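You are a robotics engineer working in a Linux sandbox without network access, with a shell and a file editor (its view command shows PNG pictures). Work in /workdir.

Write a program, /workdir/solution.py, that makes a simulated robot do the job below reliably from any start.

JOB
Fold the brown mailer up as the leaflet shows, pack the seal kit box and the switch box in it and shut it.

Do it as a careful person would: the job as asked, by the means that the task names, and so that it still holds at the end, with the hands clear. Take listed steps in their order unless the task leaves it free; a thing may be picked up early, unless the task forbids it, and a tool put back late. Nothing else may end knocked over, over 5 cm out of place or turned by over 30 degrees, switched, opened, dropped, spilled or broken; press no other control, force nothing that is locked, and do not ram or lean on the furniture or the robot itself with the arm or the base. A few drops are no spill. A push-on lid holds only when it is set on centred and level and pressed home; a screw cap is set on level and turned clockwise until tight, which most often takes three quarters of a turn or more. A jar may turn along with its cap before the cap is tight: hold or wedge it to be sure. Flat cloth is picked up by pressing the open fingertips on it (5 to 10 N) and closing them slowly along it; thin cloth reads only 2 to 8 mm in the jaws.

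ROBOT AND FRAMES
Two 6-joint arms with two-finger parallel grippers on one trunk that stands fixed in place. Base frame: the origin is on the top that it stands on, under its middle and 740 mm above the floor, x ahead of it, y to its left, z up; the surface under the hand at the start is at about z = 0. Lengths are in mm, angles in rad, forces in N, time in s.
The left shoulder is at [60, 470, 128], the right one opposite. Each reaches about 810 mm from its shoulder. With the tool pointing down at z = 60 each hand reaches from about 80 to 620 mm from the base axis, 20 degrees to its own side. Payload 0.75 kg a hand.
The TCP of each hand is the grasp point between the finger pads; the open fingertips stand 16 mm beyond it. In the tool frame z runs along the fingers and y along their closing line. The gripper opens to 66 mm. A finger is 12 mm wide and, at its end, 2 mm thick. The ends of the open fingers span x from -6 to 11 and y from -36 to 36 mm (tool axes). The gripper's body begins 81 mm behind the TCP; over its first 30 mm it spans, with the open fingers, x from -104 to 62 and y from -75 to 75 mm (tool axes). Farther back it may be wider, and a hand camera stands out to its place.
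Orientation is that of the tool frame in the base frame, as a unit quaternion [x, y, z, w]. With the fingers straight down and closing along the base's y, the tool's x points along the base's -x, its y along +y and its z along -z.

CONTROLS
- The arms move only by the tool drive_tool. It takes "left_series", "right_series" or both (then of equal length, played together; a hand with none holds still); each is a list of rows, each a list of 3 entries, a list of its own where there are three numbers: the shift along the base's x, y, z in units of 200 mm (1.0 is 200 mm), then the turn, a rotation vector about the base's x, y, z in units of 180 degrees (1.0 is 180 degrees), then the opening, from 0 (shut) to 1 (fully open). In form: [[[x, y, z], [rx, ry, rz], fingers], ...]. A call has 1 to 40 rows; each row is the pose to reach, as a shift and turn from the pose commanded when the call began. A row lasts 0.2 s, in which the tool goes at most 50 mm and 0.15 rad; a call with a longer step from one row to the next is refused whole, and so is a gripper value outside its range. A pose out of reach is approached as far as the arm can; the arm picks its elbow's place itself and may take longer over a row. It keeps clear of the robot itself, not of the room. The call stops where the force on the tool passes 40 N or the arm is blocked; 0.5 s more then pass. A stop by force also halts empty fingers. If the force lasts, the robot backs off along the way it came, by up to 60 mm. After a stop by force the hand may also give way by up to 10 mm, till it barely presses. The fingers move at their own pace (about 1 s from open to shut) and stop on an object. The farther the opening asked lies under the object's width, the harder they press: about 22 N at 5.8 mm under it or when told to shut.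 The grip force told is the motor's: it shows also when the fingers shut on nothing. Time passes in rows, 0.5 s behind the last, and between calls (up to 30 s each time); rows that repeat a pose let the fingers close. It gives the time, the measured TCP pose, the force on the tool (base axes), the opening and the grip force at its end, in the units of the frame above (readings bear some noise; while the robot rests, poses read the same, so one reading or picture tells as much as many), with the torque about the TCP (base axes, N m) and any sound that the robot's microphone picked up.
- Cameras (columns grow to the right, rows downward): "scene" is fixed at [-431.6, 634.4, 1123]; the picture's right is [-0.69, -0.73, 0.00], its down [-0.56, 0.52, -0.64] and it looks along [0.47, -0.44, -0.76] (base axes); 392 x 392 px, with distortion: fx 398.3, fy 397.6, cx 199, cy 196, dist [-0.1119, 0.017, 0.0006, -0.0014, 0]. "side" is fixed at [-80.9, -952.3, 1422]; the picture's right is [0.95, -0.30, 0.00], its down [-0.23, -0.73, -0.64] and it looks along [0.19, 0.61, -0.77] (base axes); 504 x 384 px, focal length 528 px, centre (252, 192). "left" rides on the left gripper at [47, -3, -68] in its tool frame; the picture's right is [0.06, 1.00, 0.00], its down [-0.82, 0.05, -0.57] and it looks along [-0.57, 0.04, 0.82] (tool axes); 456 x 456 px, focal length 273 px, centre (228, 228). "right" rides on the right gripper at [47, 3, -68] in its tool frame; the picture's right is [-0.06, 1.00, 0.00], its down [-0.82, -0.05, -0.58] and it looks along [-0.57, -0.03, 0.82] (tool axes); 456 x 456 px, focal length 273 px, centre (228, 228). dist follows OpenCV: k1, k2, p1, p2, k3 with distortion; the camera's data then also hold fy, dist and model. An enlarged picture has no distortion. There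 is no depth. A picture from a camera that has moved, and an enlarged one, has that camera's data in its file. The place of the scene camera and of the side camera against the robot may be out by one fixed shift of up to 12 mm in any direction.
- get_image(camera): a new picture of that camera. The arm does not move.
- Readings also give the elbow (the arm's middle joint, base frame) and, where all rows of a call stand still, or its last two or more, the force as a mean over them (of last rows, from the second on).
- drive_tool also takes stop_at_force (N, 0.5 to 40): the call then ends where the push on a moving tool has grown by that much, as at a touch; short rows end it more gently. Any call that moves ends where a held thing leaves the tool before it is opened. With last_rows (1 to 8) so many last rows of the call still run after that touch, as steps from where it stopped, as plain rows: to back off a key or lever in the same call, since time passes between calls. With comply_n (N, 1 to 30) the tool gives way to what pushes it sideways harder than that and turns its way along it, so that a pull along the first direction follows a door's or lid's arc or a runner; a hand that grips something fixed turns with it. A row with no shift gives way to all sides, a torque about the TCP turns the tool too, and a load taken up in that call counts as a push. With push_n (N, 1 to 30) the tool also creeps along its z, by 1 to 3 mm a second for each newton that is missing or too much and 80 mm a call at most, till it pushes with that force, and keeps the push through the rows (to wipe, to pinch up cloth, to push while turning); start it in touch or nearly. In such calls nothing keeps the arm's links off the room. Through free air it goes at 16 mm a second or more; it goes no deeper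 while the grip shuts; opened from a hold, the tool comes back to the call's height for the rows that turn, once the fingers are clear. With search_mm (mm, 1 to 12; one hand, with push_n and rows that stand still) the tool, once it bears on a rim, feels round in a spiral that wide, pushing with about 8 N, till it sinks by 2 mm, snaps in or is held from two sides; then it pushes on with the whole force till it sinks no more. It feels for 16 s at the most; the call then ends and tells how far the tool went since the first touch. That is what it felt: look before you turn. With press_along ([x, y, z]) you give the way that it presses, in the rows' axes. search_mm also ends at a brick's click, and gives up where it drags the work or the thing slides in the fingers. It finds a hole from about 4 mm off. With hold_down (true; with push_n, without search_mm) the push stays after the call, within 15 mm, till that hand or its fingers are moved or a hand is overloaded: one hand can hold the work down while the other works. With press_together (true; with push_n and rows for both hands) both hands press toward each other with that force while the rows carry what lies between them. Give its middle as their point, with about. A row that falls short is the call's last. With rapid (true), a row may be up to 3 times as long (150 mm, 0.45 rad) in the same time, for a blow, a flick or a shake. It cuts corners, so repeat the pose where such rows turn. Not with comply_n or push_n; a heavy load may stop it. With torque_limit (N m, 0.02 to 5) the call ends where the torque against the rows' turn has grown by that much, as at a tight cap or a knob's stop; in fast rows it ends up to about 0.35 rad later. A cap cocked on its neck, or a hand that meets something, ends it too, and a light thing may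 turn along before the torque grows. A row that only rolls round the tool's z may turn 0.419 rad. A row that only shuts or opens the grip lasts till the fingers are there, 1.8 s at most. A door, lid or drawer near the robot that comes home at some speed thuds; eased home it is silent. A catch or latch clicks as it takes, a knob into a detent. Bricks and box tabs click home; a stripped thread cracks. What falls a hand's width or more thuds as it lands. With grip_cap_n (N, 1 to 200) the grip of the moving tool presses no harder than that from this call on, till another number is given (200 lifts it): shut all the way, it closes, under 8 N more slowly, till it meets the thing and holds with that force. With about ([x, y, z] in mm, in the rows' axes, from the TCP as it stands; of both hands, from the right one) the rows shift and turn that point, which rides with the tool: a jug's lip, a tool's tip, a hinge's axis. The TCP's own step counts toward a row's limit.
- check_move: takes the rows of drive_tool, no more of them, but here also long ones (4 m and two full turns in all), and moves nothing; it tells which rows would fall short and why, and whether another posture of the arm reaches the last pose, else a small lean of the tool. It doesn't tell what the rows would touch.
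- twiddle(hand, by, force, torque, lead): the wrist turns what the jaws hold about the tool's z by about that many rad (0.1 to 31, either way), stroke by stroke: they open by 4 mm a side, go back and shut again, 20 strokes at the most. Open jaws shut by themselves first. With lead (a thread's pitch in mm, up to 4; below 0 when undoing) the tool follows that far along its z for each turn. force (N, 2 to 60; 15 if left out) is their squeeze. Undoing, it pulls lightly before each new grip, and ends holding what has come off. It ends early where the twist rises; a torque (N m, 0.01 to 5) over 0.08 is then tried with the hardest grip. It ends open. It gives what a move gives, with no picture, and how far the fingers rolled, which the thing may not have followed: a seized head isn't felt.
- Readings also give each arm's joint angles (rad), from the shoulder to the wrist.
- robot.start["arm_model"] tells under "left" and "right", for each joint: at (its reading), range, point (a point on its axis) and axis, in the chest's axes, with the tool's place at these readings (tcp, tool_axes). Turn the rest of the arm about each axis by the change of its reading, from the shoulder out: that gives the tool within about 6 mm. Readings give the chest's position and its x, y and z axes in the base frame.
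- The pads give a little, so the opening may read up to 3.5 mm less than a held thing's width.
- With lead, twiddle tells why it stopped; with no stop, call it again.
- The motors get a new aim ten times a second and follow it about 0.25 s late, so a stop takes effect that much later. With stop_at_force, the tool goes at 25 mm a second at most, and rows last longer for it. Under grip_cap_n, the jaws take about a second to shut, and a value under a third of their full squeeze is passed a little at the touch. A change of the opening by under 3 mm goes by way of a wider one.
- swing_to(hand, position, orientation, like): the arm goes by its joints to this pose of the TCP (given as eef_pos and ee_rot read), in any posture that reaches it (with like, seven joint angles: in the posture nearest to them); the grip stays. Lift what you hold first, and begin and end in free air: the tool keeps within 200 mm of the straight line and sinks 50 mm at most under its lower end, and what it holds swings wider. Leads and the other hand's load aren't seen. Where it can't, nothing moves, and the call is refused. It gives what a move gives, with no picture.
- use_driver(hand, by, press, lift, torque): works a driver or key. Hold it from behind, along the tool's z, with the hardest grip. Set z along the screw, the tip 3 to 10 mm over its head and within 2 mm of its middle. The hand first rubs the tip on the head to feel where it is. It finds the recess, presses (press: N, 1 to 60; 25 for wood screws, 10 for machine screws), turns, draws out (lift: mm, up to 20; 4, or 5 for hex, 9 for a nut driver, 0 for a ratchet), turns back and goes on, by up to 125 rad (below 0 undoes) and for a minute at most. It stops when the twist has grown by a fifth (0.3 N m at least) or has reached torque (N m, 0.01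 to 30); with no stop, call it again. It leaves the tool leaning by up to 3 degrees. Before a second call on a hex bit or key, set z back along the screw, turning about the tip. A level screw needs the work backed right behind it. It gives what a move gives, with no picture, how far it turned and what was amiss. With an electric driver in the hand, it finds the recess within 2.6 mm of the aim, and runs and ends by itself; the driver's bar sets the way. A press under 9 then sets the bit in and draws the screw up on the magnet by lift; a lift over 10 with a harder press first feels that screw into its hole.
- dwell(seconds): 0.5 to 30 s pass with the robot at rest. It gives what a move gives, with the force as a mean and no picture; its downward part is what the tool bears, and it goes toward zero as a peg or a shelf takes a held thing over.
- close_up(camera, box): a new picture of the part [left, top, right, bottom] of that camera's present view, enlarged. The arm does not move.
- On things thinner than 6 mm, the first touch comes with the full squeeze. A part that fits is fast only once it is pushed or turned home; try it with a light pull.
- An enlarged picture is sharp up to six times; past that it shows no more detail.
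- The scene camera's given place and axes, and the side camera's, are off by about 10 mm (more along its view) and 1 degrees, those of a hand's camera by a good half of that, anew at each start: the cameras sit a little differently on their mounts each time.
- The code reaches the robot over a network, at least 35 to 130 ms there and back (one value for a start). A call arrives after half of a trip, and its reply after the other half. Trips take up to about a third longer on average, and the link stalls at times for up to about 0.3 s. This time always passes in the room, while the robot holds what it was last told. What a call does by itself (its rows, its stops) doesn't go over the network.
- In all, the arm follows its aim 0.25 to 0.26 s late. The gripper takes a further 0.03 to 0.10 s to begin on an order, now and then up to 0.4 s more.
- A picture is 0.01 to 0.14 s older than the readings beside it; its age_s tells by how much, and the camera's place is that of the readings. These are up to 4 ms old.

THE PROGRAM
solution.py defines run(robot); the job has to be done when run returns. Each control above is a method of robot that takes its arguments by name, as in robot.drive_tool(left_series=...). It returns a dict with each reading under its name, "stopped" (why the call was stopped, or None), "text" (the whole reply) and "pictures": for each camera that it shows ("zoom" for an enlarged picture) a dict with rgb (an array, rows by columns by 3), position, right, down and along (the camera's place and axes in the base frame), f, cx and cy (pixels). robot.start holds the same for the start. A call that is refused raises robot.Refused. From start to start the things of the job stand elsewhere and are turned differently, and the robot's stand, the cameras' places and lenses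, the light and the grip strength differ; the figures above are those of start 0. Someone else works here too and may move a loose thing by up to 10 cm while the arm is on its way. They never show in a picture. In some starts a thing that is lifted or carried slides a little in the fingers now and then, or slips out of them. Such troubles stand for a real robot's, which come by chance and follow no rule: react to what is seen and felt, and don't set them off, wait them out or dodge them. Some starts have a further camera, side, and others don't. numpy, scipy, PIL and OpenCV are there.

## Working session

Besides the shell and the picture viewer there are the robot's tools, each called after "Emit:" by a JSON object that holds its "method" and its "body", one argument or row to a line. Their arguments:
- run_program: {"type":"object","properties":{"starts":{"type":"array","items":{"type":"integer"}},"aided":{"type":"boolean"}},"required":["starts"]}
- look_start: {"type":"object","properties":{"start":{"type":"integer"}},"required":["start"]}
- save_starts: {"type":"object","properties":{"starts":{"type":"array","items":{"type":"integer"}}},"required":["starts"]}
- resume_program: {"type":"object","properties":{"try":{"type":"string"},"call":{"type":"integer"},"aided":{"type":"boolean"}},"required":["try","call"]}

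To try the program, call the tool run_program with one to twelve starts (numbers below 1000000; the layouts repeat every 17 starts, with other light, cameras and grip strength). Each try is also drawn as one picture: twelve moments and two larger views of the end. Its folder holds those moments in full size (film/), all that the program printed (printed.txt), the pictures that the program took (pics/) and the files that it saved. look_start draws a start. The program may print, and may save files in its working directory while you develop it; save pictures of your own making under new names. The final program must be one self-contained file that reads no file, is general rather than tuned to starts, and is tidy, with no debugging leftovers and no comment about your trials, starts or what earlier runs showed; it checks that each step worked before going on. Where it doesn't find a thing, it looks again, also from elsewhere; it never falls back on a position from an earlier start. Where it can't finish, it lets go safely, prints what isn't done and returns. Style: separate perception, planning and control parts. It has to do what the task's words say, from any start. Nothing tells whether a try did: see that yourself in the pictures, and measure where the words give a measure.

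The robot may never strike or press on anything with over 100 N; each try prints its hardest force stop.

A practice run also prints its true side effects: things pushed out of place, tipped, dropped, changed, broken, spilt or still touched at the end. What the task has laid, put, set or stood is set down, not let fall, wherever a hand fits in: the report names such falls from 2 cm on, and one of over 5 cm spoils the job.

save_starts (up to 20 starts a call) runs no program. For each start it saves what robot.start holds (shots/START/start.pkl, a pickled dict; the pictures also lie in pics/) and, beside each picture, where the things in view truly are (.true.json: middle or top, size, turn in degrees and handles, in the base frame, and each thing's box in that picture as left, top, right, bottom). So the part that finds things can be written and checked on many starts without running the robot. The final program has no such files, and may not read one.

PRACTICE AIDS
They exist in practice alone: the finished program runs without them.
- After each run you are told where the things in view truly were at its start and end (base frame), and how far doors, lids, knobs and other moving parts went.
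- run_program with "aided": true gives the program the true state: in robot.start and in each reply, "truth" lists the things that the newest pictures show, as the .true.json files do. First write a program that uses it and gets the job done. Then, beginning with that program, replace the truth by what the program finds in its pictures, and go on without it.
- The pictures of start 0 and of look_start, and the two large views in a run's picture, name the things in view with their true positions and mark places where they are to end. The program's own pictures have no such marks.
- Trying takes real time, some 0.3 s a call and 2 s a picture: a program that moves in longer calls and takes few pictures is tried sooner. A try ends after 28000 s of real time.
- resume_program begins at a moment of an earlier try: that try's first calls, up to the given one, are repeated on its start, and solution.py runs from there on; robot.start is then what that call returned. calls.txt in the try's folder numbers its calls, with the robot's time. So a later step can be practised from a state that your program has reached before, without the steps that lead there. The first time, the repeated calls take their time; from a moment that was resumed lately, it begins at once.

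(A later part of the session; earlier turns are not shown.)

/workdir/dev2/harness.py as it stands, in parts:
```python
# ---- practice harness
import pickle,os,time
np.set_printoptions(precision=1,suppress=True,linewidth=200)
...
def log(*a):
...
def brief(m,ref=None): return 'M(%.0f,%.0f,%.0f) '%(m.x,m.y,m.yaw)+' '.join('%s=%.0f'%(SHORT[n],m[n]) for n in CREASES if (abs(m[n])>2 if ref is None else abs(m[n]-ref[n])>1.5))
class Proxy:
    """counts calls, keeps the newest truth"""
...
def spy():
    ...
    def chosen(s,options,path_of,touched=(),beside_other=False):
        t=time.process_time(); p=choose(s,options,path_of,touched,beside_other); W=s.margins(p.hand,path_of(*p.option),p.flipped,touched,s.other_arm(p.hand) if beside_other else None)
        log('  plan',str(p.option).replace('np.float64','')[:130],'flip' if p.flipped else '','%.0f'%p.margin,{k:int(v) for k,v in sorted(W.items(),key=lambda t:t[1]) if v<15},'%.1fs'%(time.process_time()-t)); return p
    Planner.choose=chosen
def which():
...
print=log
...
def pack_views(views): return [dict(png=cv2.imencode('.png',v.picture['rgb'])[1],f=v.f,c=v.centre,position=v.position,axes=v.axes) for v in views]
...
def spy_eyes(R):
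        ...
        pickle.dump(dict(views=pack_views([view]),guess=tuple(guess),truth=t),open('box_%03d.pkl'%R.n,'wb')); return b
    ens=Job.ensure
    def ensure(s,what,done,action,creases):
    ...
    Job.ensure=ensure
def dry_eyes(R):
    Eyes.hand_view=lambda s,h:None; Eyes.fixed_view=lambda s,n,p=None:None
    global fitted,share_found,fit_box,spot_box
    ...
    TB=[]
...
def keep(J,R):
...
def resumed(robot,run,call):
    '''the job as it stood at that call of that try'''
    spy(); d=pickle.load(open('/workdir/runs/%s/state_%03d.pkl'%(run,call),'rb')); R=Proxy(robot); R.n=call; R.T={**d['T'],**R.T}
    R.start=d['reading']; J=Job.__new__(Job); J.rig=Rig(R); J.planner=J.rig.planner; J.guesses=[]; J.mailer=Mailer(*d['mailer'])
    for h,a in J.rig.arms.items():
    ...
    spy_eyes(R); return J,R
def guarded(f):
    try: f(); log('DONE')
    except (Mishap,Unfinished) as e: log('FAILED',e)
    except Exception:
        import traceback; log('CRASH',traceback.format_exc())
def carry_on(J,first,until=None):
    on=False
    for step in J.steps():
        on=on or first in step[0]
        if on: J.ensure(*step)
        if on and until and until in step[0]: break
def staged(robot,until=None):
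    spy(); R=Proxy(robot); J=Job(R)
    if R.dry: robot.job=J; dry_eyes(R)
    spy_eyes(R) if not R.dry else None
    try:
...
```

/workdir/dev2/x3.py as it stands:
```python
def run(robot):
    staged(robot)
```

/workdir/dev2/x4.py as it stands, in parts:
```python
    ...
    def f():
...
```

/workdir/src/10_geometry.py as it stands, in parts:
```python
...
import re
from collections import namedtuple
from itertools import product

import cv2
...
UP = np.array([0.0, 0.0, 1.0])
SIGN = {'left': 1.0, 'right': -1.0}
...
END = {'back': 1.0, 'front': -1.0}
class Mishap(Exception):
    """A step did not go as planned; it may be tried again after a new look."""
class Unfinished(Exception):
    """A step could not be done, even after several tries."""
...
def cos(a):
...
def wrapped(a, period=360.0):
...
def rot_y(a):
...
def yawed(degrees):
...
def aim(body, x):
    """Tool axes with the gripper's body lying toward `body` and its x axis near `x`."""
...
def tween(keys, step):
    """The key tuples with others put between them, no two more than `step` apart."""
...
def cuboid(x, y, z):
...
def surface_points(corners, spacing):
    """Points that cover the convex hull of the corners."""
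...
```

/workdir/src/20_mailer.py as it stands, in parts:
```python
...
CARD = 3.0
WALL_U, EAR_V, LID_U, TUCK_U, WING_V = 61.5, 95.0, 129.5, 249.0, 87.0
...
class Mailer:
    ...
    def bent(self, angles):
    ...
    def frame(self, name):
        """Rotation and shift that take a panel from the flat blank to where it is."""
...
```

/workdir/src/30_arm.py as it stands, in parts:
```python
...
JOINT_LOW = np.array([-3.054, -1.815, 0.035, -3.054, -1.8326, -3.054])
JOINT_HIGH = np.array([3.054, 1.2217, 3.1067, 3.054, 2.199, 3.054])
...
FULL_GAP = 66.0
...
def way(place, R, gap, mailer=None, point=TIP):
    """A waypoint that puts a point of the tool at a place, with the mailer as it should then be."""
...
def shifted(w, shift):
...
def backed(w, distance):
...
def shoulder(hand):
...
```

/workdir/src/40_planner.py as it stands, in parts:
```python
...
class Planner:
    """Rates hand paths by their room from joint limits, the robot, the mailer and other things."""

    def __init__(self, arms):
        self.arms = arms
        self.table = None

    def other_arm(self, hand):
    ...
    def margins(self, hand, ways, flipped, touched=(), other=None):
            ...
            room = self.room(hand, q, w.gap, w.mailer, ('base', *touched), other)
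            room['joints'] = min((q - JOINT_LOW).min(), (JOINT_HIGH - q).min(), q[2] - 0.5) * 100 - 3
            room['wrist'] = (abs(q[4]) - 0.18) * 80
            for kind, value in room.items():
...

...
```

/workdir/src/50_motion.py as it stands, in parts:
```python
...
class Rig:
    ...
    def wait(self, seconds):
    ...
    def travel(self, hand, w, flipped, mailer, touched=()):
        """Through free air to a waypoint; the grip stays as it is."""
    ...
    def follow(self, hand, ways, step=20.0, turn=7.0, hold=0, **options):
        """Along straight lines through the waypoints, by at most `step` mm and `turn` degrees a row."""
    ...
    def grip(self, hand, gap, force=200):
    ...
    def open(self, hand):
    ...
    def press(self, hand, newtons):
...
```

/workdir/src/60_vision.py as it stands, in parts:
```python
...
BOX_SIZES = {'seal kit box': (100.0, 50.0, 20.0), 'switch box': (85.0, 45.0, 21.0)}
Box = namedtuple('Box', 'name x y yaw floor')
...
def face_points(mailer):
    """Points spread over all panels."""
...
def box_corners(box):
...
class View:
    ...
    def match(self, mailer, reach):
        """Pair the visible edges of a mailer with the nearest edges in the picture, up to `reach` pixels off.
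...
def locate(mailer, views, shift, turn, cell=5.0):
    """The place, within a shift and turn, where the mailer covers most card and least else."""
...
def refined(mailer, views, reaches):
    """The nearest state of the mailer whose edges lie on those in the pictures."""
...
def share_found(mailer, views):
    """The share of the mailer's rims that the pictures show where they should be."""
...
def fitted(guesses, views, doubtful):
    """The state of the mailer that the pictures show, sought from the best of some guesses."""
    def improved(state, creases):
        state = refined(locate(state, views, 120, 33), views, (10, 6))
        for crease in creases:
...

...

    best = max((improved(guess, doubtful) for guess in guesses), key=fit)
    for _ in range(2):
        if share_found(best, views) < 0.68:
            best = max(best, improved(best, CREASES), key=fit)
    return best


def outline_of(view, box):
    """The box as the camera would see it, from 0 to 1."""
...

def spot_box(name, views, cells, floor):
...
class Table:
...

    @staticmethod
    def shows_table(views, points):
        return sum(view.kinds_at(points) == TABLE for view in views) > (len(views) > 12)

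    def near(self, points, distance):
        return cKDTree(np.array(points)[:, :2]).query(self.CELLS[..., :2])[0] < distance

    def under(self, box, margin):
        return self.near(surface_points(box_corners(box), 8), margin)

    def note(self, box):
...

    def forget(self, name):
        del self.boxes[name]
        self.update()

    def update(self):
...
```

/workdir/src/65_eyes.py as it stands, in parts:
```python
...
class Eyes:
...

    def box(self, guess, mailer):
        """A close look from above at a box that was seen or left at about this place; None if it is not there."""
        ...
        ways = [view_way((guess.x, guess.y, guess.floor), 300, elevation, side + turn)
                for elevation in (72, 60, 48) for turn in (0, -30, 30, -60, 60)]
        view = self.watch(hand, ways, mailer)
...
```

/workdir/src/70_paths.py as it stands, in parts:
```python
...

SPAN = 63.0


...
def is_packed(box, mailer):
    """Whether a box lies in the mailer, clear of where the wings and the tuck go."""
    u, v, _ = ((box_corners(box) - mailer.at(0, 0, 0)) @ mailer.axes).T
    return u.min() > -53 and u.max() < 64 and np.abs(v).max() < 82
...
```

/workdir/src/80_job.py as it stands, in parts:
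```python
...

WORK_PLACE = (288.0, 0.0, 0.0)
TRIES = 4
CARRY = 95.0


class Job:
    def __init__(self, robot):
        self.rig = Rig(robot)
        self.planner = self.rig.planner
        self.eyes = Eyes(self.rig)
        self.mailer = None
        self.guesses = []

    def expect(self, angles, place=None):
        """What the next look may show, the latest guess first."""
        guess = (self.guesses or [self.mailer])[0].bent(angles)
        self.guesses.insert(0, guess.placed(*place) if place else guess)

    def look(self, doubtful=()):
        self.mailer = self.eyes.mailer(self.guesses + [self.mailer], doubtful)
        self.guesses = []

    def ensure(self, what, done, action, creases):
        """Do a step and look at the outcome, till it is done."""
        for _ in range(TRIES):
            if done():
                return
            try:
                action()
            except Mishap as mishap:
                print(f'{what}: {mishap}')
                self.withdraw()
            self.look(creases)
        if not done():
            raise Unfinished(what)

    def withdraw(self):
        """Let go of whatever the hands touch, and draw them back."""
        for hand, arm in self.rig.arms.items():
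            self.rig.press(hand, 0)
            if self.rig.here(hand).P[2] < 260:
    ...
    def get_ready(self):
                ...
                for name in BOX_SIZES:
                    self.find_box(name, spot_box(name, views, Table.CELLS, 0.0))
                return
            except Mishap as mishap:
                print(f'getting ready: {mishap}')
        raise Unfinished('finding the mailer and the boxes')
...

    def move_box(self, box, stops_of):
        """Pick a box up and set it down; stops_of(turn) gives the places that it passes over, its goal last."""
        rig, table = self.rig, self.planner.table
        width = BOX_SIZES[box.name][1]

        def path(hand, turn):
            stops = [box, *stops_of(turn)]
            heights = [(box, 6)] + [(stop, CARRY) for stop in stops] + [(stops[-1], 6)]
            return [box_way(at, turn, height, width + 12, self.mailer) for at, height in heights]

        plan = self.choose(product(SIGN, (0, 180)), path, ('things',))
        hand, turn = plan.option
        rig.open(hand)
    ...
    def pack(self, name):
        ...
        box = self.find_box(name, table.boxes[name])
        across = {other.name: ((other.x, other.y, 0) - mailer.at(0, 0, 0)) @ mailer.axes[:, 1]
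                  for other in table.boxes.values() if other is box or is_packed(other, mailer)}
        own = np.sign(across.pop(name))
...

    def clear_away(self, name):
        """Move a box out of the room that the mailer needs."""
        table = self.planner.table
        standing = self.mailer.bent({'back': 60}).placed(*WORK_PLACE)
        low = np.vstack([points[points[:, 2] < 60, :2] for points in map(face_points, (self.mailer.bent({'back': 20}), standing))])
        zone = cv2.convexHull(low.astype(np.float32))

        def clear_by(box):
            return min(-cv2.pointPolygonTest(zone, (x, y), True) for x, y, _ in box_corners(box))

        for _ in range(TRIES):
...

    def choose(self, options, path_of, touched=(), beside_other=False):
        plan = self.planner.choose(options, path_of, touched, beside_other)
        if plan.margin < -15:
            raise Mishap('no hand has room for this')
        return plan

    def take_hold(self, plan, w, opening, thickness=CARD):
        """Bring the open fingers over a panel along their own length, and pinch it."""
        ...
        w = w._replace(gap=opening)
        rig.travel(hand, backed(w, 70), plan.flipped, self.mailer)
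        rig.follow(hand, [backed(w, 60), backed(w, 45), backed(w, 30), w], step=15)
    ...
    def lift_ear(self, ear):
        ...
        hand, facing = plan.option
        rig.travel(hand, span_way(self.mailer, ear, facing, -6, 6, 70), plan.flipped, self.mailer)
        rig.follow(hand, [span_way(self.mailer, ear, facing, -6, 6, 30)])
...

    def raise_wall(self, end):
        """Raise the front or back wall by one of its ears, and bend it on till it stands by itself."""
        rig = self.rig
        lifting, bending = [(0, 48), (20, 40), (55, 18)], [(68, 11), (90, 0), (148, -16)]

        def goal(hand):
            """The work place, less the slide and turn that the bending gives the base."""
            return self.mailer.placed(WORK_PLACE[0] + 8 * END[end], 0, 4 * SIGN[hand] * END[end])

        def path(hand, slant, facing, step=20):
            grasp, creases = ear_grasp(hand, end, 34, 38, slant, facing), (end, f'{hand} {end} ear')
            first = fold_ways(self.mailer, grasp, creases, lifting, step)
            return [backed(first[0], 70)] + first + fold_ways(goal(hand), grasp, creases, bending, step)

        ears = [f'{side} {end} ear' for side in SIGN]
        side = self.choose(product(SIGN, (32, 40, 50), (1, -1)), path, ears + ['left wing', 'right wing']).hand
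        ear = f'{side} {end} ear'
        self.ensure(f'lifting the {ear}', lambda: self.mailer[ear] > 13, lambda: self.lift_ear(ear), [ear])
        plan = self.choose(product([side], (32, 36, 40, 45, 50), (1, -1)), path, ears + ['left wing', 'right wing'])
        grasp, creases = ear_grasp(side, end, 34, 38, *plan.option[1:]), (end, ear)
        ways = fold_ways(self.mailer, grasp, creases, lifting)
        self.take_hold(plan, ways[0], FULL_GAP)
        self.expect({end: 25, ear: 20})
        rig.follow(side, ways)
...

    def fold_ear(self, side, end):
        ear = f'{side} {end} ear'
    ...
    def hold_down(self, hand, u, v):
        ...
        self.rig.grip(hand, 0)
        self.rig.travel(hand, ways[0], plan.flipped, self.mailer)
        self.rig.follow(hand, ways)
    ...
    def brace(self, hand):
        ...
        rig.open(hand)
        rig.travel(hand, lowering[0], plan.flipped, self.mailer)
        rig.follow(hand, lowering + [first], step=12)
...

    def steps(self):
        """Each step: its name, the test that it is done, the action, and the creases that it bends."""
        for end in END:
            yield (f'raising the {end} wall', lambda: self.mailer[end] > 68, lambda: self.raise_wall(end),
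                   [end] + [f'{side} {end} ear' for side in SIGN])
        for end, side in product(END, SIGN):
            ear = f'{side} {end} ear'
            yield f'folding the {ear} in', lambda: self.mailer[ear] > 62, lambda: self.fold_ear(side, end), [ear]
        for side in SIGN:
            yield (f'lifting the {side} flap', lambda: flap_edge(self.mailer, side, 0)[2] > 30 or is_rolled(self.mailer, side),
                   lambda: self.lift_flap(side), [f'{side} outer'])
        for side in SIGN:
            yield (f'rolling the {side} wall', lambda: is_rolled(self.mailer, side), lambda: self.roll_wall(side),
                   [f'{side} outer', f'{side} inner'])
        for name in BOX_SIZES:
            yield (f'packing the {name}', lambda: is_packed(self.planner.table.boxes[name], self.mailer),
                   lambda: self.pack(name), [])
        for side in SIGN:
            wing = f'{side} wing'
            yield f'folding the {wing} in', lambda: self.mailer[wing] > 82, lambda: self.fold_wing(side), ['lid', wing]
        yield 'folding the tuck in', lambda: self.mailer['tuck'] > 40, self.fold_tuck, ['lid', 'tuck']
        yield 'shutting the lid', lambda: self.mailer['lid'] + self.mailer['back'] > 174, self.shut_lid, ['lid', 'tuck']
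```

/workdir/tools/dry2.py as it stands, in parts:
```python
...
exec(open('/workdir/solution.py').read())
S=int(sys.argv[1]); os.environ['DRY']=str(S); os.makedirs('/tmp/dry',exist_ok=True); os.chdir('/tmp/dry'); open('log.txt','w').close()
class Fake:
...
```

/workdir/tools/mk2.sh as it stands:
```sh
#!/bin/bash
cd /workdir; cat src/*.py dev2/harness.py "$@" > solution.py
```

View /workdir/view/a.png

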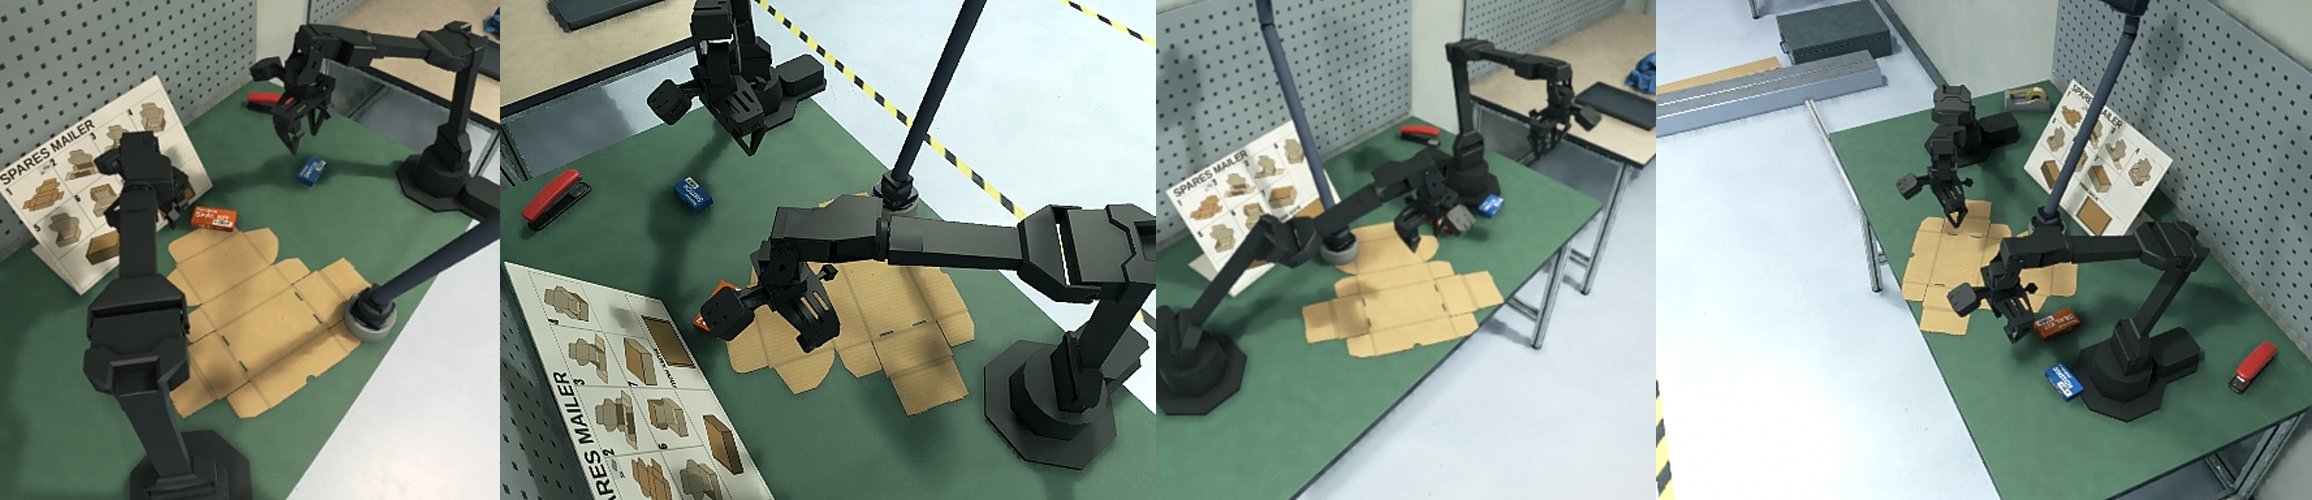

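```bash
cd /workdir && cp -r src /tmp/src_048 && python - <<'E'
p='src/10_geometry.py'; s=open(p).read()
s=s.replace("from collections import namedtuple\n","from collections import Counter, namedtuple\nfrom copy import copy\n")
open(p,'w').write(s)

p='src/20_mailer.py'; s=open(p).read()
s=s.rstrip('\n')+'''

    def local(self, points):
        """Places in the mailer's own frame."""
        return (np.asarray(points) - self.at(0, 0, 0)) @ self.axes

    def sliding_to(self, place, step=20.0):
        """The mailer at even steps on its way to a place (x, y, yaw)."""
        move = np.array([place[0] - self.x, place[1] - self.y, wrapped(place[2] - self.yaw)])
        return [self.placed(*((self.x, self.y, self.yaw) + part / (1, 1, 4))) for part in tween([(0, 0, 0), move * (1, 1, 4)], step)]
'''
open(p,'w').write(s)

p='src/40_planner.py'; s=open(p).read()
s=s.replace('''    def __init__(self, arms):
        self.arms = arms
        self.table = None
''','''    def __init__(self, arms, table=None):
        self.arms = arms
        self.table = table
''')
open(p,'w').write(s)

p='src/60_vision.py'; s=open(p).read()
s=s.replace('''    def forget(self, name):
        del self.boxes[name]
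        self.update()
''','''    def without(self, *names):
        table = copy(self)
        table.boxes = {name: box for name, box in self.boxes.items() if name not in names}
        table.update()
        return table
''')
s=s.replace('''    def improved(state, creases):
        state = refined(locate(state, views, 120, 33), views, (10, 6))''','''    def improved(state, creases, turn=33):
        state = refined(locate(state, views, 120 + turn // 2, turn), views, (10, 6))''')
s=s.replace('''    for _ in range(2):
        if share_found(best, views) < 0.68:''','''    if share_found(best, views) < 0.68:
        best = max(best, *(improved(guess, doubtful, 180) for guess in guesses), key=fit)
    for _ in range(2):
        if share_found(best, views) < 0.68:''')
open(p,'w').write(s)

p='src/65_eyes.py'; s=open(p).read()
s=s.replace('''    def box(self, guess, mailer):''','''    def has_moved(self, mailer):
        """Whether the fixed cameras show the mailer elsewhere than it was last seen."""
        views = [self.fixed_view(name, face_points(mailer)) for name in self.fixed]
        return bool(views) and is_elsewhere(mailer, views)

    def box(self, guess, mailer):''')
open(p,'w').write(s)
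p='src/60_vision.py'; s=open(p).read()
s=s.replace('''def outline_of(view, box):''','''def is_elsewhere(mailer, views):
    other = refined(locate(mailer, views, 120, 33), views, (10, 6, 4))
    far = np.hypot(other.x - mailer.x, other.y - mailer.y) > 14 or abs(wrapped(other.yaw - mailer.yaw)) > 7
    return far and share_found(other, views) > max(0.5, share_found(mailer, views) + 0.2)


def outline_of(view, box):''')
open(p,'w').write(s)

p='src/70_paths.py'; s=open(p).read()
s=s.replace('''SPAN = 63.0
''','''WORK_PLACE = (288.0, 0.0, 0.0)
# Angles of an end wall and of the ear that it is led by.
LIFTING, BENDING = [(0, 48), (20, 40), (55, 18)], [(68, 11), (90, 0), (148, -16)]
RAISING_TOUCHES = ['left wing', 'right wing'] + [f'{side} {end} ear' for side in SIGN for end in END]


def raising_ways(mailer, end, hand, slant, facing, step=6.0):
    """Ways that lift an end wall where it lies, that bend it over at the work place, and that stand it up.

    The place allows for the slide and turn that the bending gives the base.
    """
    grasp, creases = ear_grasp(hand, end, 34, 38, slant, facing), (end, f'{hand} {end} ear')
    placed = mailer.placed(WORK_PLACE[0] + 8 * END[end], WORK_PLACE[1], 4 * SIGN[hand] * END[end])
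    return (fold_ways(mailer, grasp, creases, LIFTING, step), fold_ways(placed, grasp, creases, BENDING, step),
            fold_ways(placed, grasp, creases, BENDING[:0:-1], step))


def plan_raising(planner, mailer, end, hands=SIGN, slants=(32, 40, 50)):
    def path(*option):
        lifting, bending, _ = raising_ways(mailer, end, *option, 20)
        return [backed(lifting[0], 70)] + lifting + bending

    return planner.choose(product(hands, slants, (1, -1)), path, RAISING_TOUCHES)


def starting_place(planner, blank):
    """The nearest place that the flat blank can be slid to, where a hand has room to raise its back wall."""
    def is_free(place):
        swept = blank.sliding_to(place)
        least = min(15.0, planner.table.room(face_points(blank) + 10 * UP) - 2)
        return (all(planner.table.room(face_points(state) + 10 * UP) > least for state in swept[1:])
                and planner.table.carries(np.array([state.at(90, 0, 0) for state in swept])))

    here = (blank.x, blank.y, blank.yaw)
    places = [(x, s * y, s * yaw) for s, x, y, yaw in product((1, -1), (80, 105, 130, 155), (90, 125, 160), (5, -8, -20))]
    places.sort(key=lambda place: len(blank.sliding_to(place, 5)))
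    best = (-np.inf, here)
    for place in filter(lambda place: place == here or is_free(place), [here] + places):
        margin = plan_raising(planner, blank.placed(*place), 'back').margin
        if margin > (-7 if place == here else -4):
            return place
        best = max(best, (margin, place))
    return best[1]


def sliding_way(place, heading, lean, gap, mailer):
    """Both open fingertips stand on something flat; the hand leans toward its heading."""
    return way(place, yawed(heading) @ rot_y(np.radians(lean)) @ aim(UP, (1, 0, 0)), gap, mailer)


SPAN = 63.0
''')
s=s.replace("u, v, _ = ((box_corners(box) - mailer.at(0, 0, 0)) @ mailer.axes).T","u, v, _ = mailer.local(box_corners(box)).T")
s=s.rstrip('\n')+'''


def shoulder_offset(box):
    """From the nearer shoulder to a box, seen from above."""
    return (box.x, box.y) - shoulder('left' if box.y > 0 else 'right')[:2]


def folding_zone(blank, place):
    """The outline of the table's part that the mailer sweeps over till it stands at the work place."""
    states = blank.sliding_to(place) + [blank.placed(*WORK_PLACE).bent({'back': 60})]
    points = np.vstack([face_points(state) for state in states] + [cuboid((300, 700), (-140, 140), (0,))])
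    return cv2.convexHull(points[points[:, 2] < 60, :2].astype(np.float32))


def clearance(box, zone):
    return min(-cv2.pointPolygonTest(zone, (x, y), True) for x, y, _ in box_corners(box))


def is_free_for(table, box, room):
    return table.carries(box_corners(box)) and table.room(surface_points(box_corners(box), 20)) > room


def parking_place(table, box, zone):
    """The nearest free place outside the zone, in easy reach of the hand on the box's side."""
    s = 1 if box.y > 0 else -1
    spots = [Box(box.name, x, s * y, box.yaw + wrapped(-box.yaw, 180), 0.0)
             for x in range(-40, 540, 20) for y in range(260, 800, 20)]
    spots = [spot for spot in spots if 250 < np.linalg.norm(shoulder_offset(spot)) < 480 and clearance(spot, zone) > 70]
    spots.sort(key=lambda spot: np.hypot(spot.x - box.x, spot.y - box.y))
    for spot in spots:
        if is_free_for(table, spot, 45):
            return spot
    raise Mishap(f'there is no place for the {box.name}')


def reachable_place(table, box):
    """Where a box that is too far or too near to be picked up can be slid to."""
    offset = shoulder_offset(box)
    radius = np.linalg.norm(offset)
    least = min(20.0, table.room(surface_points(box_corners(box), 20)) - 3)
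    for share, turn in product((1, 0.6), (0, 20, -20, 40, -40, 60, -60)):
        length = share * (min(490 - radius, -50) if radius > 380 else max(270 - radius, 50)) / cos(turn)
        dx, dy = yawed(turn)[:2, :2] @ offset * length / radius
        swept = [box._replace(x=box.x + k * dx, y=box.y + k * dy) for k in (0.25, 0.5, 0.75, 1)]
        if all(is_free_for(table, step, least) for step in swept):
            return swept[-1]
    raise Mishap(f'the {box.name} cannot be slid within reach')
'''
open(p,'w').write(s)

p='src/80_job.py'; s=open(p).read()
s=s.replace("WORK_PLACE = (288.0, 0.0, 0.0)\n","")
s=s.replace("CARRY = 95.0\n","CARRY = 95.0\nStep = namedtuple('Step', 'name done action creases')\n")
s=s.replace("        self.guesses = []\n\n    def expect","        self.guesses = []\n        self.start_place = self.zone = None\n\n    def expect",1)
a=s.index("    def ensure("); b=s.index("    def withdraw(")
s=s[:a]+'''    def attempt(self, step):
        """Do a step and look at the outcome."""
        try:
            step.action()
        except Mishap as mishap:
            print(f'{step.name}: {mishap}')
            self.withdraw()
        self.look(step.creases)

    def work(self):
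        """Always do the first step that is not done, so that one which came undone is done again."""
        tries = Counter()
        while True:
            step = next((step for step in self.steps() if not step.done), None)
            if step is None:
                return
            tries[step.name] += 1
            if tries[step.name] > TRIES:
                raise Unfinished(step.name)
            self.attempt(step)

'''+s[b:]
s=s.replace('''                    self.find_box(name, spot_box(name, views, Table.CELLS, 0.0))
                return
''','''                    self.find_box(name, spot_box(name, views, Table.CELLS, 0.0))
                self.look()
                return
''')
s=s.replace('''    def move_box(self, box, stops_of):
        """Pick a box up and set it down; stops_of(turn) gives the places that it passes over, its goal last."""
        rig, table = self.rig, self.planner.table
        width = BOX_SIZES[box.name][1]

        def path(hand, turn):
            stops = [box, *stops_of(turn)]
            heights = [(box, 6)] + [(stop, CARRY) for stop in stops] + [(stops[-1], 6)]
            return [box_way(at, turn, height, width + 12, self.mailer) for at, height in heights]

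        plan = self.choose(product(SIGN, (0, 180)), path, ('things',))
''','''    def slide(self, plan, ways, newtons):
        """Press the fingertips on something, and draw it along."""
        rig, hand = self.rig, plan.hand
        rig.grip(hand, ways[0].gap)
        self.approach(plan, shifted(ways[0], 50 * UP))
        rig.follow(hand, [shifted(ways[0], height * UP) for height in (14, 5, 0)])
        rig.press(hand, newtons)
        rig.follow(hand, ways[:1] + ways, step=8, turn=3)
        self.lift_off(hand, 60)

    def slide_box(self, box):
        goal = reachable_place(self.planner.table.without(box.name), box)
        heading = np.degrees(np.arctan2(*shoulder_offset(box)[::-1]))

        def path(hand, turn, lean):
            return [sliding_way((at.x, at.y, box_corners(at)[:, 2].max()), heading + turn, lean, 24, self.mailer)
                    for at in (box, goal)]

        plan = self.choose(product(SIGN, (0, 180), range(-45, 46, 15)), path, ('things',))
        self.slide(plan, path(*plan.option), 7)
        self.planner.table.note(goal)

    def slide_mailer(self, place):
        states = self.mailer.sliding_to(place)

        def path(hand, u, v, turn, every=3):
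            return [sliding_way(state.at(u, v * SIGN[hand], CARD), state.yaw + turn, 0, FULL_GAP, state)
                    for state in states[:-1:every] + states[-1:]]

        spots = ((60, 0), (60, 55), (120, 0), (0, 40)) if self.mailer['back'] < 8 else ((-15, 0), (-15, 30))
        plan = self.choose([(hand, *spot, turn) for hand, spot, turn in product(SIGN, spots, range(0, 360, 45))], path)
        self.expect({}, place)
        self.slide(plan, path(*plan.option, 1), 16)

    def move_box(self, box, stops_of):
        """Pick a box up and set it down; stops_of(turn) gives the places that it passes over, its goal last.

        A box that lies out of reach for this is slid nearer first.
        """
        rig, table = self.rig, self.planner.table
        width = BOX_SIZES[box.name][1]

        def picking(hand, turn):
            return [box_way(box, turn, height, FULL_GAP, self.mailer) for height in (6, CARRY)]

        def path(hand, turn):
            stops = stops_of(turn)
            heights = [(box, 6), (box, CARRY)] + [(stop, CARRY) for stop in stops] + [(stops[-1], 6)]
            return [box_way(at, turn, height, width + 12, self.mailer) for at, height in heights]

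        for _ in range(2):
            if self.planner.choose(product(SIGN, (0, 180)), picking, ('things',)).margin < -3:
                self.slide_box(box)
                box = self.find_box(box.name, table.boxes[box.name])
        plan = self.choose(product(SIGN, (0, 180)), path, ('things',))
''')
s=s.replace('''        across = {other.name: ((other.x, other.y, 0) - mailer.at(0, 0, 0)) @ mailer.axes[:, 1]
''','''        across = {other.name: mailer.local((other.x, other.y, 0))[1]
''')
a=s.index("    def clear_away("); b=s.index("    def choose(")
s=s[:a]+'''    def clear_away(self, name):
        """Move a box out of the room that the mailer needs."""
        table = self.planner.table
        box = self.find_box(name, table.boxes[name])
        if clearance(box, self.zone) <= 45:
            goal = parking_place(table.without(name), box, self.zone)
            self.move_box(box, lambda turn: [goal])
            self.find_box(name, goal)

'''+s[b:]
s=s.replace('''    def take_hold(''','''    def approach(self, plan, w):
        """Go to where a hand starts its work, and make sure that the mailer has not been moved meanwhile."""
        self.rig.travel(plan.hand, w, plan.flipped, self.mailer)
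        if self.eyes.has_moved(self.mailer):
            raise Mishap('the mailer has moved')

    def take_hold(''')
s=s.replace("rig.travel(hand, backed(w, 70), plan.flipped, self.mailer)","self.approach(plan, backed(w, 70))")
s=s.replace("rig.travel(hand, span_way(self.mailer, ear, facing, -6, 6, 70), plan.flipped, self.mailer)","self.approach(plan, span_way(self.mailer, ear, facing, -6, 6, 70))")
s=s.replace("self.rig.travel(hand, ways[0], plan.flipped, self.mailer)","self.approach(plan, ways[0])")
s=s.replace("rig.travel(hand, lowering[0], plan.flipped, self.mailer)","self.approach(plan, lowering[0])")
a=s.index("    def raise_wall("); b=s.index("    def fold_ear(")
s=s[:a]+'''    def raise_wall(self, end):
        """Raise the front or back wall by one of its ears, and bend it on till it stands by itself."""
        rig = self.rig
        side = self.fit(plan_raising(self.planner, self.mailer, end)).hand
        ear = f'{side} {end} ear'
        for _ in range(2):
            if self.mailer[ear] < 13 and self.mailer[end] < 12:
                self.lift_ear(ear)
                self.look([ear])
        plan = self.fit(plan_raising(self.planner, self.mailer, end, [side], (32, 36, 40, 45, 50)))
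        lifting, bending, standing = raising_ways(self.mailer, end, *plan.option)
        self.take_hold(plan, lifting[0], FULL_GAP)
        self.expect({end: 25, ear: 20})
        rig.follow(side, lifting)
        self.expect({end: 85, ear: 0}, WORK_PLACE)
        if np.linalg.norm(bending[0].P - lifting[-1].P) > 15:
            rig.follow(side, [shifted(lifting[-1], 15 * UP), shifted(bending[0], 15 * UP)], step=12, turn=4)
        rig.follow(side, bending)
        rig.wait(25)
        rig.follow(side, standing)
        self.let_go(side)

'''+s[b:]
s=s.replace('''    def choose(self, options, path_of, touched=(), beside_other=False):
        plan = self.planner.choose(options, path_of, touched, beside_other)
        if plan.margin < -15:
            raise Mishap('no hand has room for this')
        return plan
''','''    @staticmethod
    def fit(plan):
        if plan.margin < -15:
            raise Mishap('no hand has room for this')
        return plan

    def choose(self, options, path_of, touched=(), beside_other=False):
        return self.fit(self.planner.choose(options, path_of, touched, beside_other))
''')
a=s.index("    def steps(")
s=s[:a]+'''    def steps(self):
        """The steps in their order, each with whether it is done as things now stand."""
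        mailer, boxes = self.mailer, self.planner.table.boxes
        if mailer['back'] < 8:
            place = starting_place(Planner(self.rig.arms, self.planner.table.without(*boxes)), mailer)
            self.zone = folding_zone(mailer, place)
            for name in sorted(boxes, key=lambda name: abs(np.linalg.norm(shoulder_offset(boxes[name])) - 380)):
                yield Step(f'clearing the {name} away', clearance(boxes[name], self.zone) > 45,
                           partial(self.clear_away, name), [])
            yield Step('sliding the blank into reach', is_at(mailer, place, 1, 1), partial(self.slide_mailer, place), [])
        for end in END:
            yield Step(f'raising the {end} wall', mailer[end] > 64, partial(self.raise_wall, end),
                       [end] + [f'{side} {end} ear' for side in SIGN])
        for end, side in product(END, SIGN):
            ear = f'{side} {end} ear'
            yield Step(f'folding the {ear} in', mailer[ear] > 62 or is_rolled(mailer, side),
                       partial(self.fold_ear, side, end), [ear])
        for side in SIGN:
            yield Step(f'lifting the {side} flap', flap_edge(mailer, side, 0)[2] > 30 or is_rolled(mailer, side),
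                       partial(self.lift_flap, side), [f'{side} outer'])
        for side in SIGN:
            yield Step(f'rolling the {side} wall', is_rolled(mailer, side), partial(self.roll_wall, side),
                       [f'{side} outer', f'{side} inner'])
        for name in BOX_SIZES:
            yield Step(f'packing the {name}', is_packed(boxes[name], self.packed_in or mailer), partial(self.pack, name), [])
        shut = mailer['lid'] + mailer['back'] > 174
        for side in SIGN:
            wing = f'{side} wing'
            yield Step(f'folding the {wing} in', shut or mailer[wing] > 82, partial(self.fold_wing, side), ['lid', wing])
        yield Step('folding the tuck in', mailer['tuck'] > 45, self.fold_tuck, ['lid', 'tuck'])
        yield Step('shutting the lid', shut, self.shut_lid, ['lid', 'tuck'])


def run(robot):
    job = Job(robot)
    try:
        job.get_ready()
        job.work()
    except (Mishap, Unfinished) as trouble:
        job.withdraw()
        print(f'Not done: {trouble}, and the steps after it.')
'''
s=s.replace("is_packed(boxes[name], self.packed_in or mailer)","is_packed(boxes[name], mailer)")
s=s.replace("        self.start_place = self.zone = None\n","        self.zone = None\n")
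s=s.replace('''        self.mailer = self.eyes.mailer(self.guesses + [self.mailer], doubtful)
        self.guesses = []
''','''        """See how the mailer is now; boxes that lie in it have moved with it."""
        before, table = self.mailer, self.planner.table
        self.mailer = self.eyes.mailer(self.guesses + [before], doubtful)
        self.guesses = []
        for box in list(table.boxes.values()):
            if box.floor > 0 and is_packed(box, before):
                x, y, _ = self.mailer.at(*before.local((box.x, box.y, 0)))
                table.note(box._replace(x=x, y=y, yaw=box.yaw + self.mailer.yaw - before.yaw))
''')
open(p,'w').write(s)
p='src/70_paths.py'; s=open(p).read()
s=s.replace('''def sliding_way(''','''def is_at(mailer, place, shift, turn):
    return np.hypot(mailer.x - place[0], mailer.y - place[1]) < shift and abs(wrapped(mailer.yaw - place[2])) < turn


def sliding_way(''')
open(p,'w').write(s)
p='src/10_geometry.py'; s=open(p).read()
s=s.replace("from itertools import product\n","from functools import partial\nfrom itertools import product\n")
open(p,'w').write(s)

p='dev2/harness.py'; s=open(p).read()
a=s.index("    ens=Job.ensure"); b=s.index("def dry_eyes")
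s=s[:a]+'''    global is_elsewhere
    ie=is_elsewhere
    def is_elsewhere(m,views):
        r=ie(m,views)
        if r: log('  ELSEWHERE',brief(m)); pickle.dump(dict(views=pack_views(views),guess=state(m)),open('else_%03d.pkl'%R.n,'wb'))
        return r
class Enough(Exception): pass
def spy_steps(R,until=None):
    att=Job.attempt
    def attempt(s,step):
        if until and until in step.name: raise Enough
        log('#### %s at call %d'%(step.name,R.n)); keep(s,R); att(s,step)
    Job.attempt=attempt
'''+s[b:]
a=s.index("def guarded(f)")
s=s[:a]+'''def guarded(f):
    try: f(); log('DONE')
    except Enough: log('ENOUGH')
    except (Mishap,Unfinished) as e: log('FAILED',e)
    except Exception:
        import traceback; log('CRASH',traceback.format_exc())
def go_on(robot,run,call,until=None):
    J,R=resumed(robot,run,call); spy_steps(R,until); guarded(J.work); return J,R
def staged(robot,until=None):
    spy(); R=Proxy(robot); J=Job(R)
    if R.dry: robot.job=J; dry_eyes(R)
    spy_eyes(R) if not R.dry else None
    spy_steps(R,until)
    guarded(lambda:(J.get_ready(),J.work()))
'''
s=s.replace("    Eyes.hand_view=lambda s,h:None;","    Eyes.has_moved=lambda s,m:False; Eyes.hand_view=lambda s,h:None;")
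s=s.replace("J.guesses=[]; J.mailer","J.guesses=[]; J.zone=None; J.mailer")
s=s.replace("""        t=time.process_time(); p=choose(s,options,path_of,touched,beside_other); W""","""        t=time.process_time(); p=choose(s,options,path_of,touched,beside_other)
        if sys._getframe(2).f_code.co_name=='starting_place': return p
        W""").replace("import pickle,os,time","import pickle,os,time,sys")
open(p,'w').write(s)
E
grep -n "def things" -A4 dev2/harness.py; tools/mk2.sh dev2/x3.py; cat > tools/dryall.sh <<'E'
#!/bin/bash
# dry run of all layouts: only trouble and tight plans
cd /workdir; for s in ${@:-$(seq 0 16)}; do echo $s; done | xargs -P2 -I{} sh -c 'python tools/dry2.py {} > /tmp/dry_{}.txt 2>&1'
for s in ${@:-$(seq 0 16)}; do echo "== $s: $(grep -cE '^####' /tmp/dry/$s/log.txt) steps"; awk '/^####/{h=$0; if(/clear|slid/)print "  "$0} /^  plan/{if(match($0,/ -[0-9]+ \{/)){m=substr($0,RSTART+1,RLENGTH-3)+0; if(m<-8&&!(h~/rolling the left/&&m>-13)) print "  "substr(h,6,24) substr($0,1,170)}} !/^####|^  plan|^[0-9]/{print "  "substr($0,1,160)}' /tmp/dry/$s/log.txt | head -${N:-7}; done
E
chmod +x tools/dryall.sh; sed -i "s#os.makedirs('/tmp/dry',exist_ok=True); os.chdir('/tmp/dry')#os.makedirs(f'/tmp/dry/{S}',exist_ok=True); os.chdir(f'/tmp/dry/{S}')#" tools/dry2.py; time tools/dryall.sh
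```

```text
10:def things(r):
11-    t=r.get('truth') or []
12-    if isinstance(t,dict): t=t['things']
13-    return {x['name'].replace('brown mailer ',''):x for x in t}
14-def brief(m,ref=None): return 'M(%.0f,%.0f,%.0f) '%(m.x,m.y,m.yaw)+' '.join('%s=%.0f'%(SHORT[n],m[n]) for n in CREASES if (abs(m[n])>2 if ref is None else abs(m[n]-ref[n])>1.5))
== 0: 19 steps
  #### clearing the switch box away at call 44
  #### clearing the seal kit box away at call 55
  clearing the seal kit bo  plan ('left', 0)  -100 {'reach': -100} 0.0s
  #### sliding the blank into reach at call 74
  DONE
== 1: 18 steps
  #### clearing the switch box away at call 42
  #### clearing the seal kit box away at call 53
  DONE
== 2: 19 steps
  #### clearing the seal kit box away at call 42
  #### clearing the switch box away at call 53
  #### sliding the blank into reach at call 64
  DONE
== 3: 17 steps
  #### clearing the switch box away at call 45
  DONE
== 4: 18 steps
  #### clearing the switch box away at call 43
  #### clearing the seal kit box away at call 54
  DONE
== 5: 18 steps
  #### clearing the seal kit box away at call 42
  #### clearing the switch box away at call 53
  DONE
== 6: 17 steps
  #### clearing the switch box away at call 45
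  DONE
== 7: 18 steps
  #### clearing the switch box away at call 48
  #### clearing the seal kit box away at call 59
  clearing the seal kit bo  plan ('left', 0)  -100 {'reach': -100} 0.0s
    LIMIT left [ 0.7 -0.1  2.  -0.   1.2  3.1]
    JUMP left [ 0.7 -0.1  2.  -0.   1.2  3.1] [ 0.7 -0.1  2.  -0.   1.2 -3. ]
  DONE
== 8: 18 steps
  #### clearing the switch box away at call 47
  #### clearing the seal kit box away at call 58
  DONE
== 9: 17 steps
  #### clearing the switch box away at call 49
  DONE
== 10: 19 steps
  #### clearing the switch box away at call 42
  #### clearing the seal kit box away at call 53
  #### sliding the blank into reach at call 64
  DONE
== 11: 19 steps
  #### clearing the switch box away at call 47
  #### clearing the seal kit box away at call 58
  #### sliding the blank into reach at call 69
  DONE
== 12: 18 steps
  #### clearing the switch box away at call 43
  #### sliding the blank into reach at call 54
  packing the seal kit box  plan ('right', 0)  -10 {'joints': -9} 0.0s
  DONE
== 13: 18 steps
  #### clearing the switch box away at call 42
  #### clearing the seal kit box away at call 53
  DONE
== 14: 0 steps
  getting ready: the left hand has no room to look
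  getting ready: the left hand has no room to look
  getting ready: the left hand has no room to look
  getting ready: the left hand has no room to look
  FAILED finding the mailer and the boxes
== 15: 18 steps
  #### clearing the seal kit box away at call 42
  #### clearing the switch box away at call 53
  DONE
== 16: 18 steps
  #### clearing the switch box away at call 44
  #### clearing the seal kit box away at call 55
  DONE
real	2m30.923s
user	4m43.667s
sys	0m6.638s
```

```bash
cd /workdir && python - <<'E'
p='src/65_eyes.py'; s=open(p).read()
s=s.replace('''                for elevation in (72, 60, 48) for turn in (0, -30, 30, -60, 60)]''','''                for elevation in (72, 60, 48) for turn in (0, -30, 30, -60, 60, -110, 110, -150, 150)]''')
open(p,'w').write(s)
p='src/40_planner.py'; s=open(p).read()
s=s.replace("""            room['joints'] = min((q - JOINT_LOW).min(), (JOINT_HIGH - q).min(), q[2] - 0.5) * 100 - 3
""","""            spare = min((q - JOINT_LOW).min(), (JOINT_HIGH - q).min()) - 0.03
            room['joints'] = min(100 * spare, 400 * spare, 100 * (q[2] - 0.53))
""")
open(p,'w').write(s)
p='src/80_job.py'; s=open(p).read()
s=s.replace("self.move_box(box, lambda turn: [goal])","self.move_box(box, lambda turn: [goal._replace(yaw=180 - turn)])")
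s=s.replace('''    def move_box(''','''    def carry_mailer(self):
        """Take the mailer back to the work place by its standing front wall."""
        states = self.mailer.sliding_to(WORK_PLACE)

        def path(hand, v, slant, facing, every=3):
            grasp = Grasp('front', (-WALL_U - 46, v), 180 - slant * SIGN[hand], facing)
            ways = [pinch_way(state, grasp) for state in states[:-1:every] + states[-1:]]
            return [backed(ways[0], 70)] + ways

        plan = self.choose(product(SIGN, (-30, 30), (0, 15, 30), (1, -1)), path, ['front'])
        ways = path(*plan.option, 1)[1:]
        self.take_hold(plan, ways[0], 24)
        self.expect({}, WORK_PLACE)
        self.rig.follow(plan.hand, ways, step=10, turn=4)
        self.let_go(plan.hand)

    def move_box(''')
s=s.replace('''        for end in END:
            yield Step(f'raising the {end} wall', mailer[end] > 64, partial(self.raise_wall, end),
                       [end] + [f'{side} {end} ear' for side in SIGN])
''','''        shut = mailer['lid'] + mailer['back'] > 174
        for end in END:
            yield Step(f'raising the {end} wall', mailer[end] > 64, partial(self.raise_wall, end),
                       [end] + [f'{side} {end} ear' for side in SIGN])
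            move = self.carry_mailer if mailer['front'] > 64 else partial(self.slide_mailer, WORK_PLACE)
            yield Step('bringing the mailer back', is_at(mailer, WORK_PLACE, 36, 12) or mailer['lid'] > 30, move, [])
''')
s=s.replace('''        shut = mailer['lid'] + mailer['back'] > 174
        for side in SIGN:
            wing''','''        for side in SIGN:
            wing''')
open(p,'w').write(s)
p='src/70_paths.py'; s=open(p).read()
s=s.replace("Box(box.name, x, s * y, box.yaw + wrapped(-box.yaw, 180), 0.0)","Box(box.name, x, s * y, 0.0, 0.0)")
open(p,'w').write(s)
E
tools/mk2.sh dev2/x3.py; N=14 tools/dryall.sh 14 7 0 12; grep -A3 -E 'sliding the blank|raising the back' /tmp/dry/14/log.txt | cut -c1-170 | head -20
```

```text
== 14: 18 steps
  #### clearing the seal kit box away at call 48
  #### sliding the blank into reach at call 59
  packing the switch box a  plan ('left', 0)  -45 {'shoulder': -44} 0.0s
  DONE
== 7: 18 steps
  #### clearing the switch box away at call 48
  #### clearing the seal kit box away at call 59
  clearing the seal kit bo  plan ('left', 0)  -100 {'reach': -100} 0.0s
    LIMIT left [ 0.7 -0.1  2.  -0.   1.2  3.1]
    JUMP left [ 0.7 -0.1  2.  -0.   1.2  3.1] [ 0.7 -0.1  2.  -0.   1.2 -3. ]
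  DONE
== 0: 19 steps
  #### clearing the switch box away at call 44
  #### clearing the seal kit box away at call 55
  clearing the seal kit bo  plan ('left', 0)  -100 {'reach': -100} 0.0s
  #### sliding the blank into reach at call 74
  DONE
== 12: 18 steps
  #### clearing the switch box away at call 43
  #### sliding the blank into reach at call 54
  packing the seal kit box  plan ('right', 0)  -38 {'joints': -38} 0.0s
  DONE
#### sliding the blank into reach at call 59
  plan ('left', 120, 0, 90)  31 {} 0.5s
60 118s dr l e5/1 F[-1 0 0] g66.0/0
61 120s sw l e1/0 F[-1 0 0] g66.0/0
--
#### raising the back wall at call 69
  plan ('right', 32, 1) flip 5 {'table': 5} 0.2s
  plan ('right', 1)  31 {} 0.0s
70 144s sw r e1/0 F[-1 -2 0] g66.0/0
```

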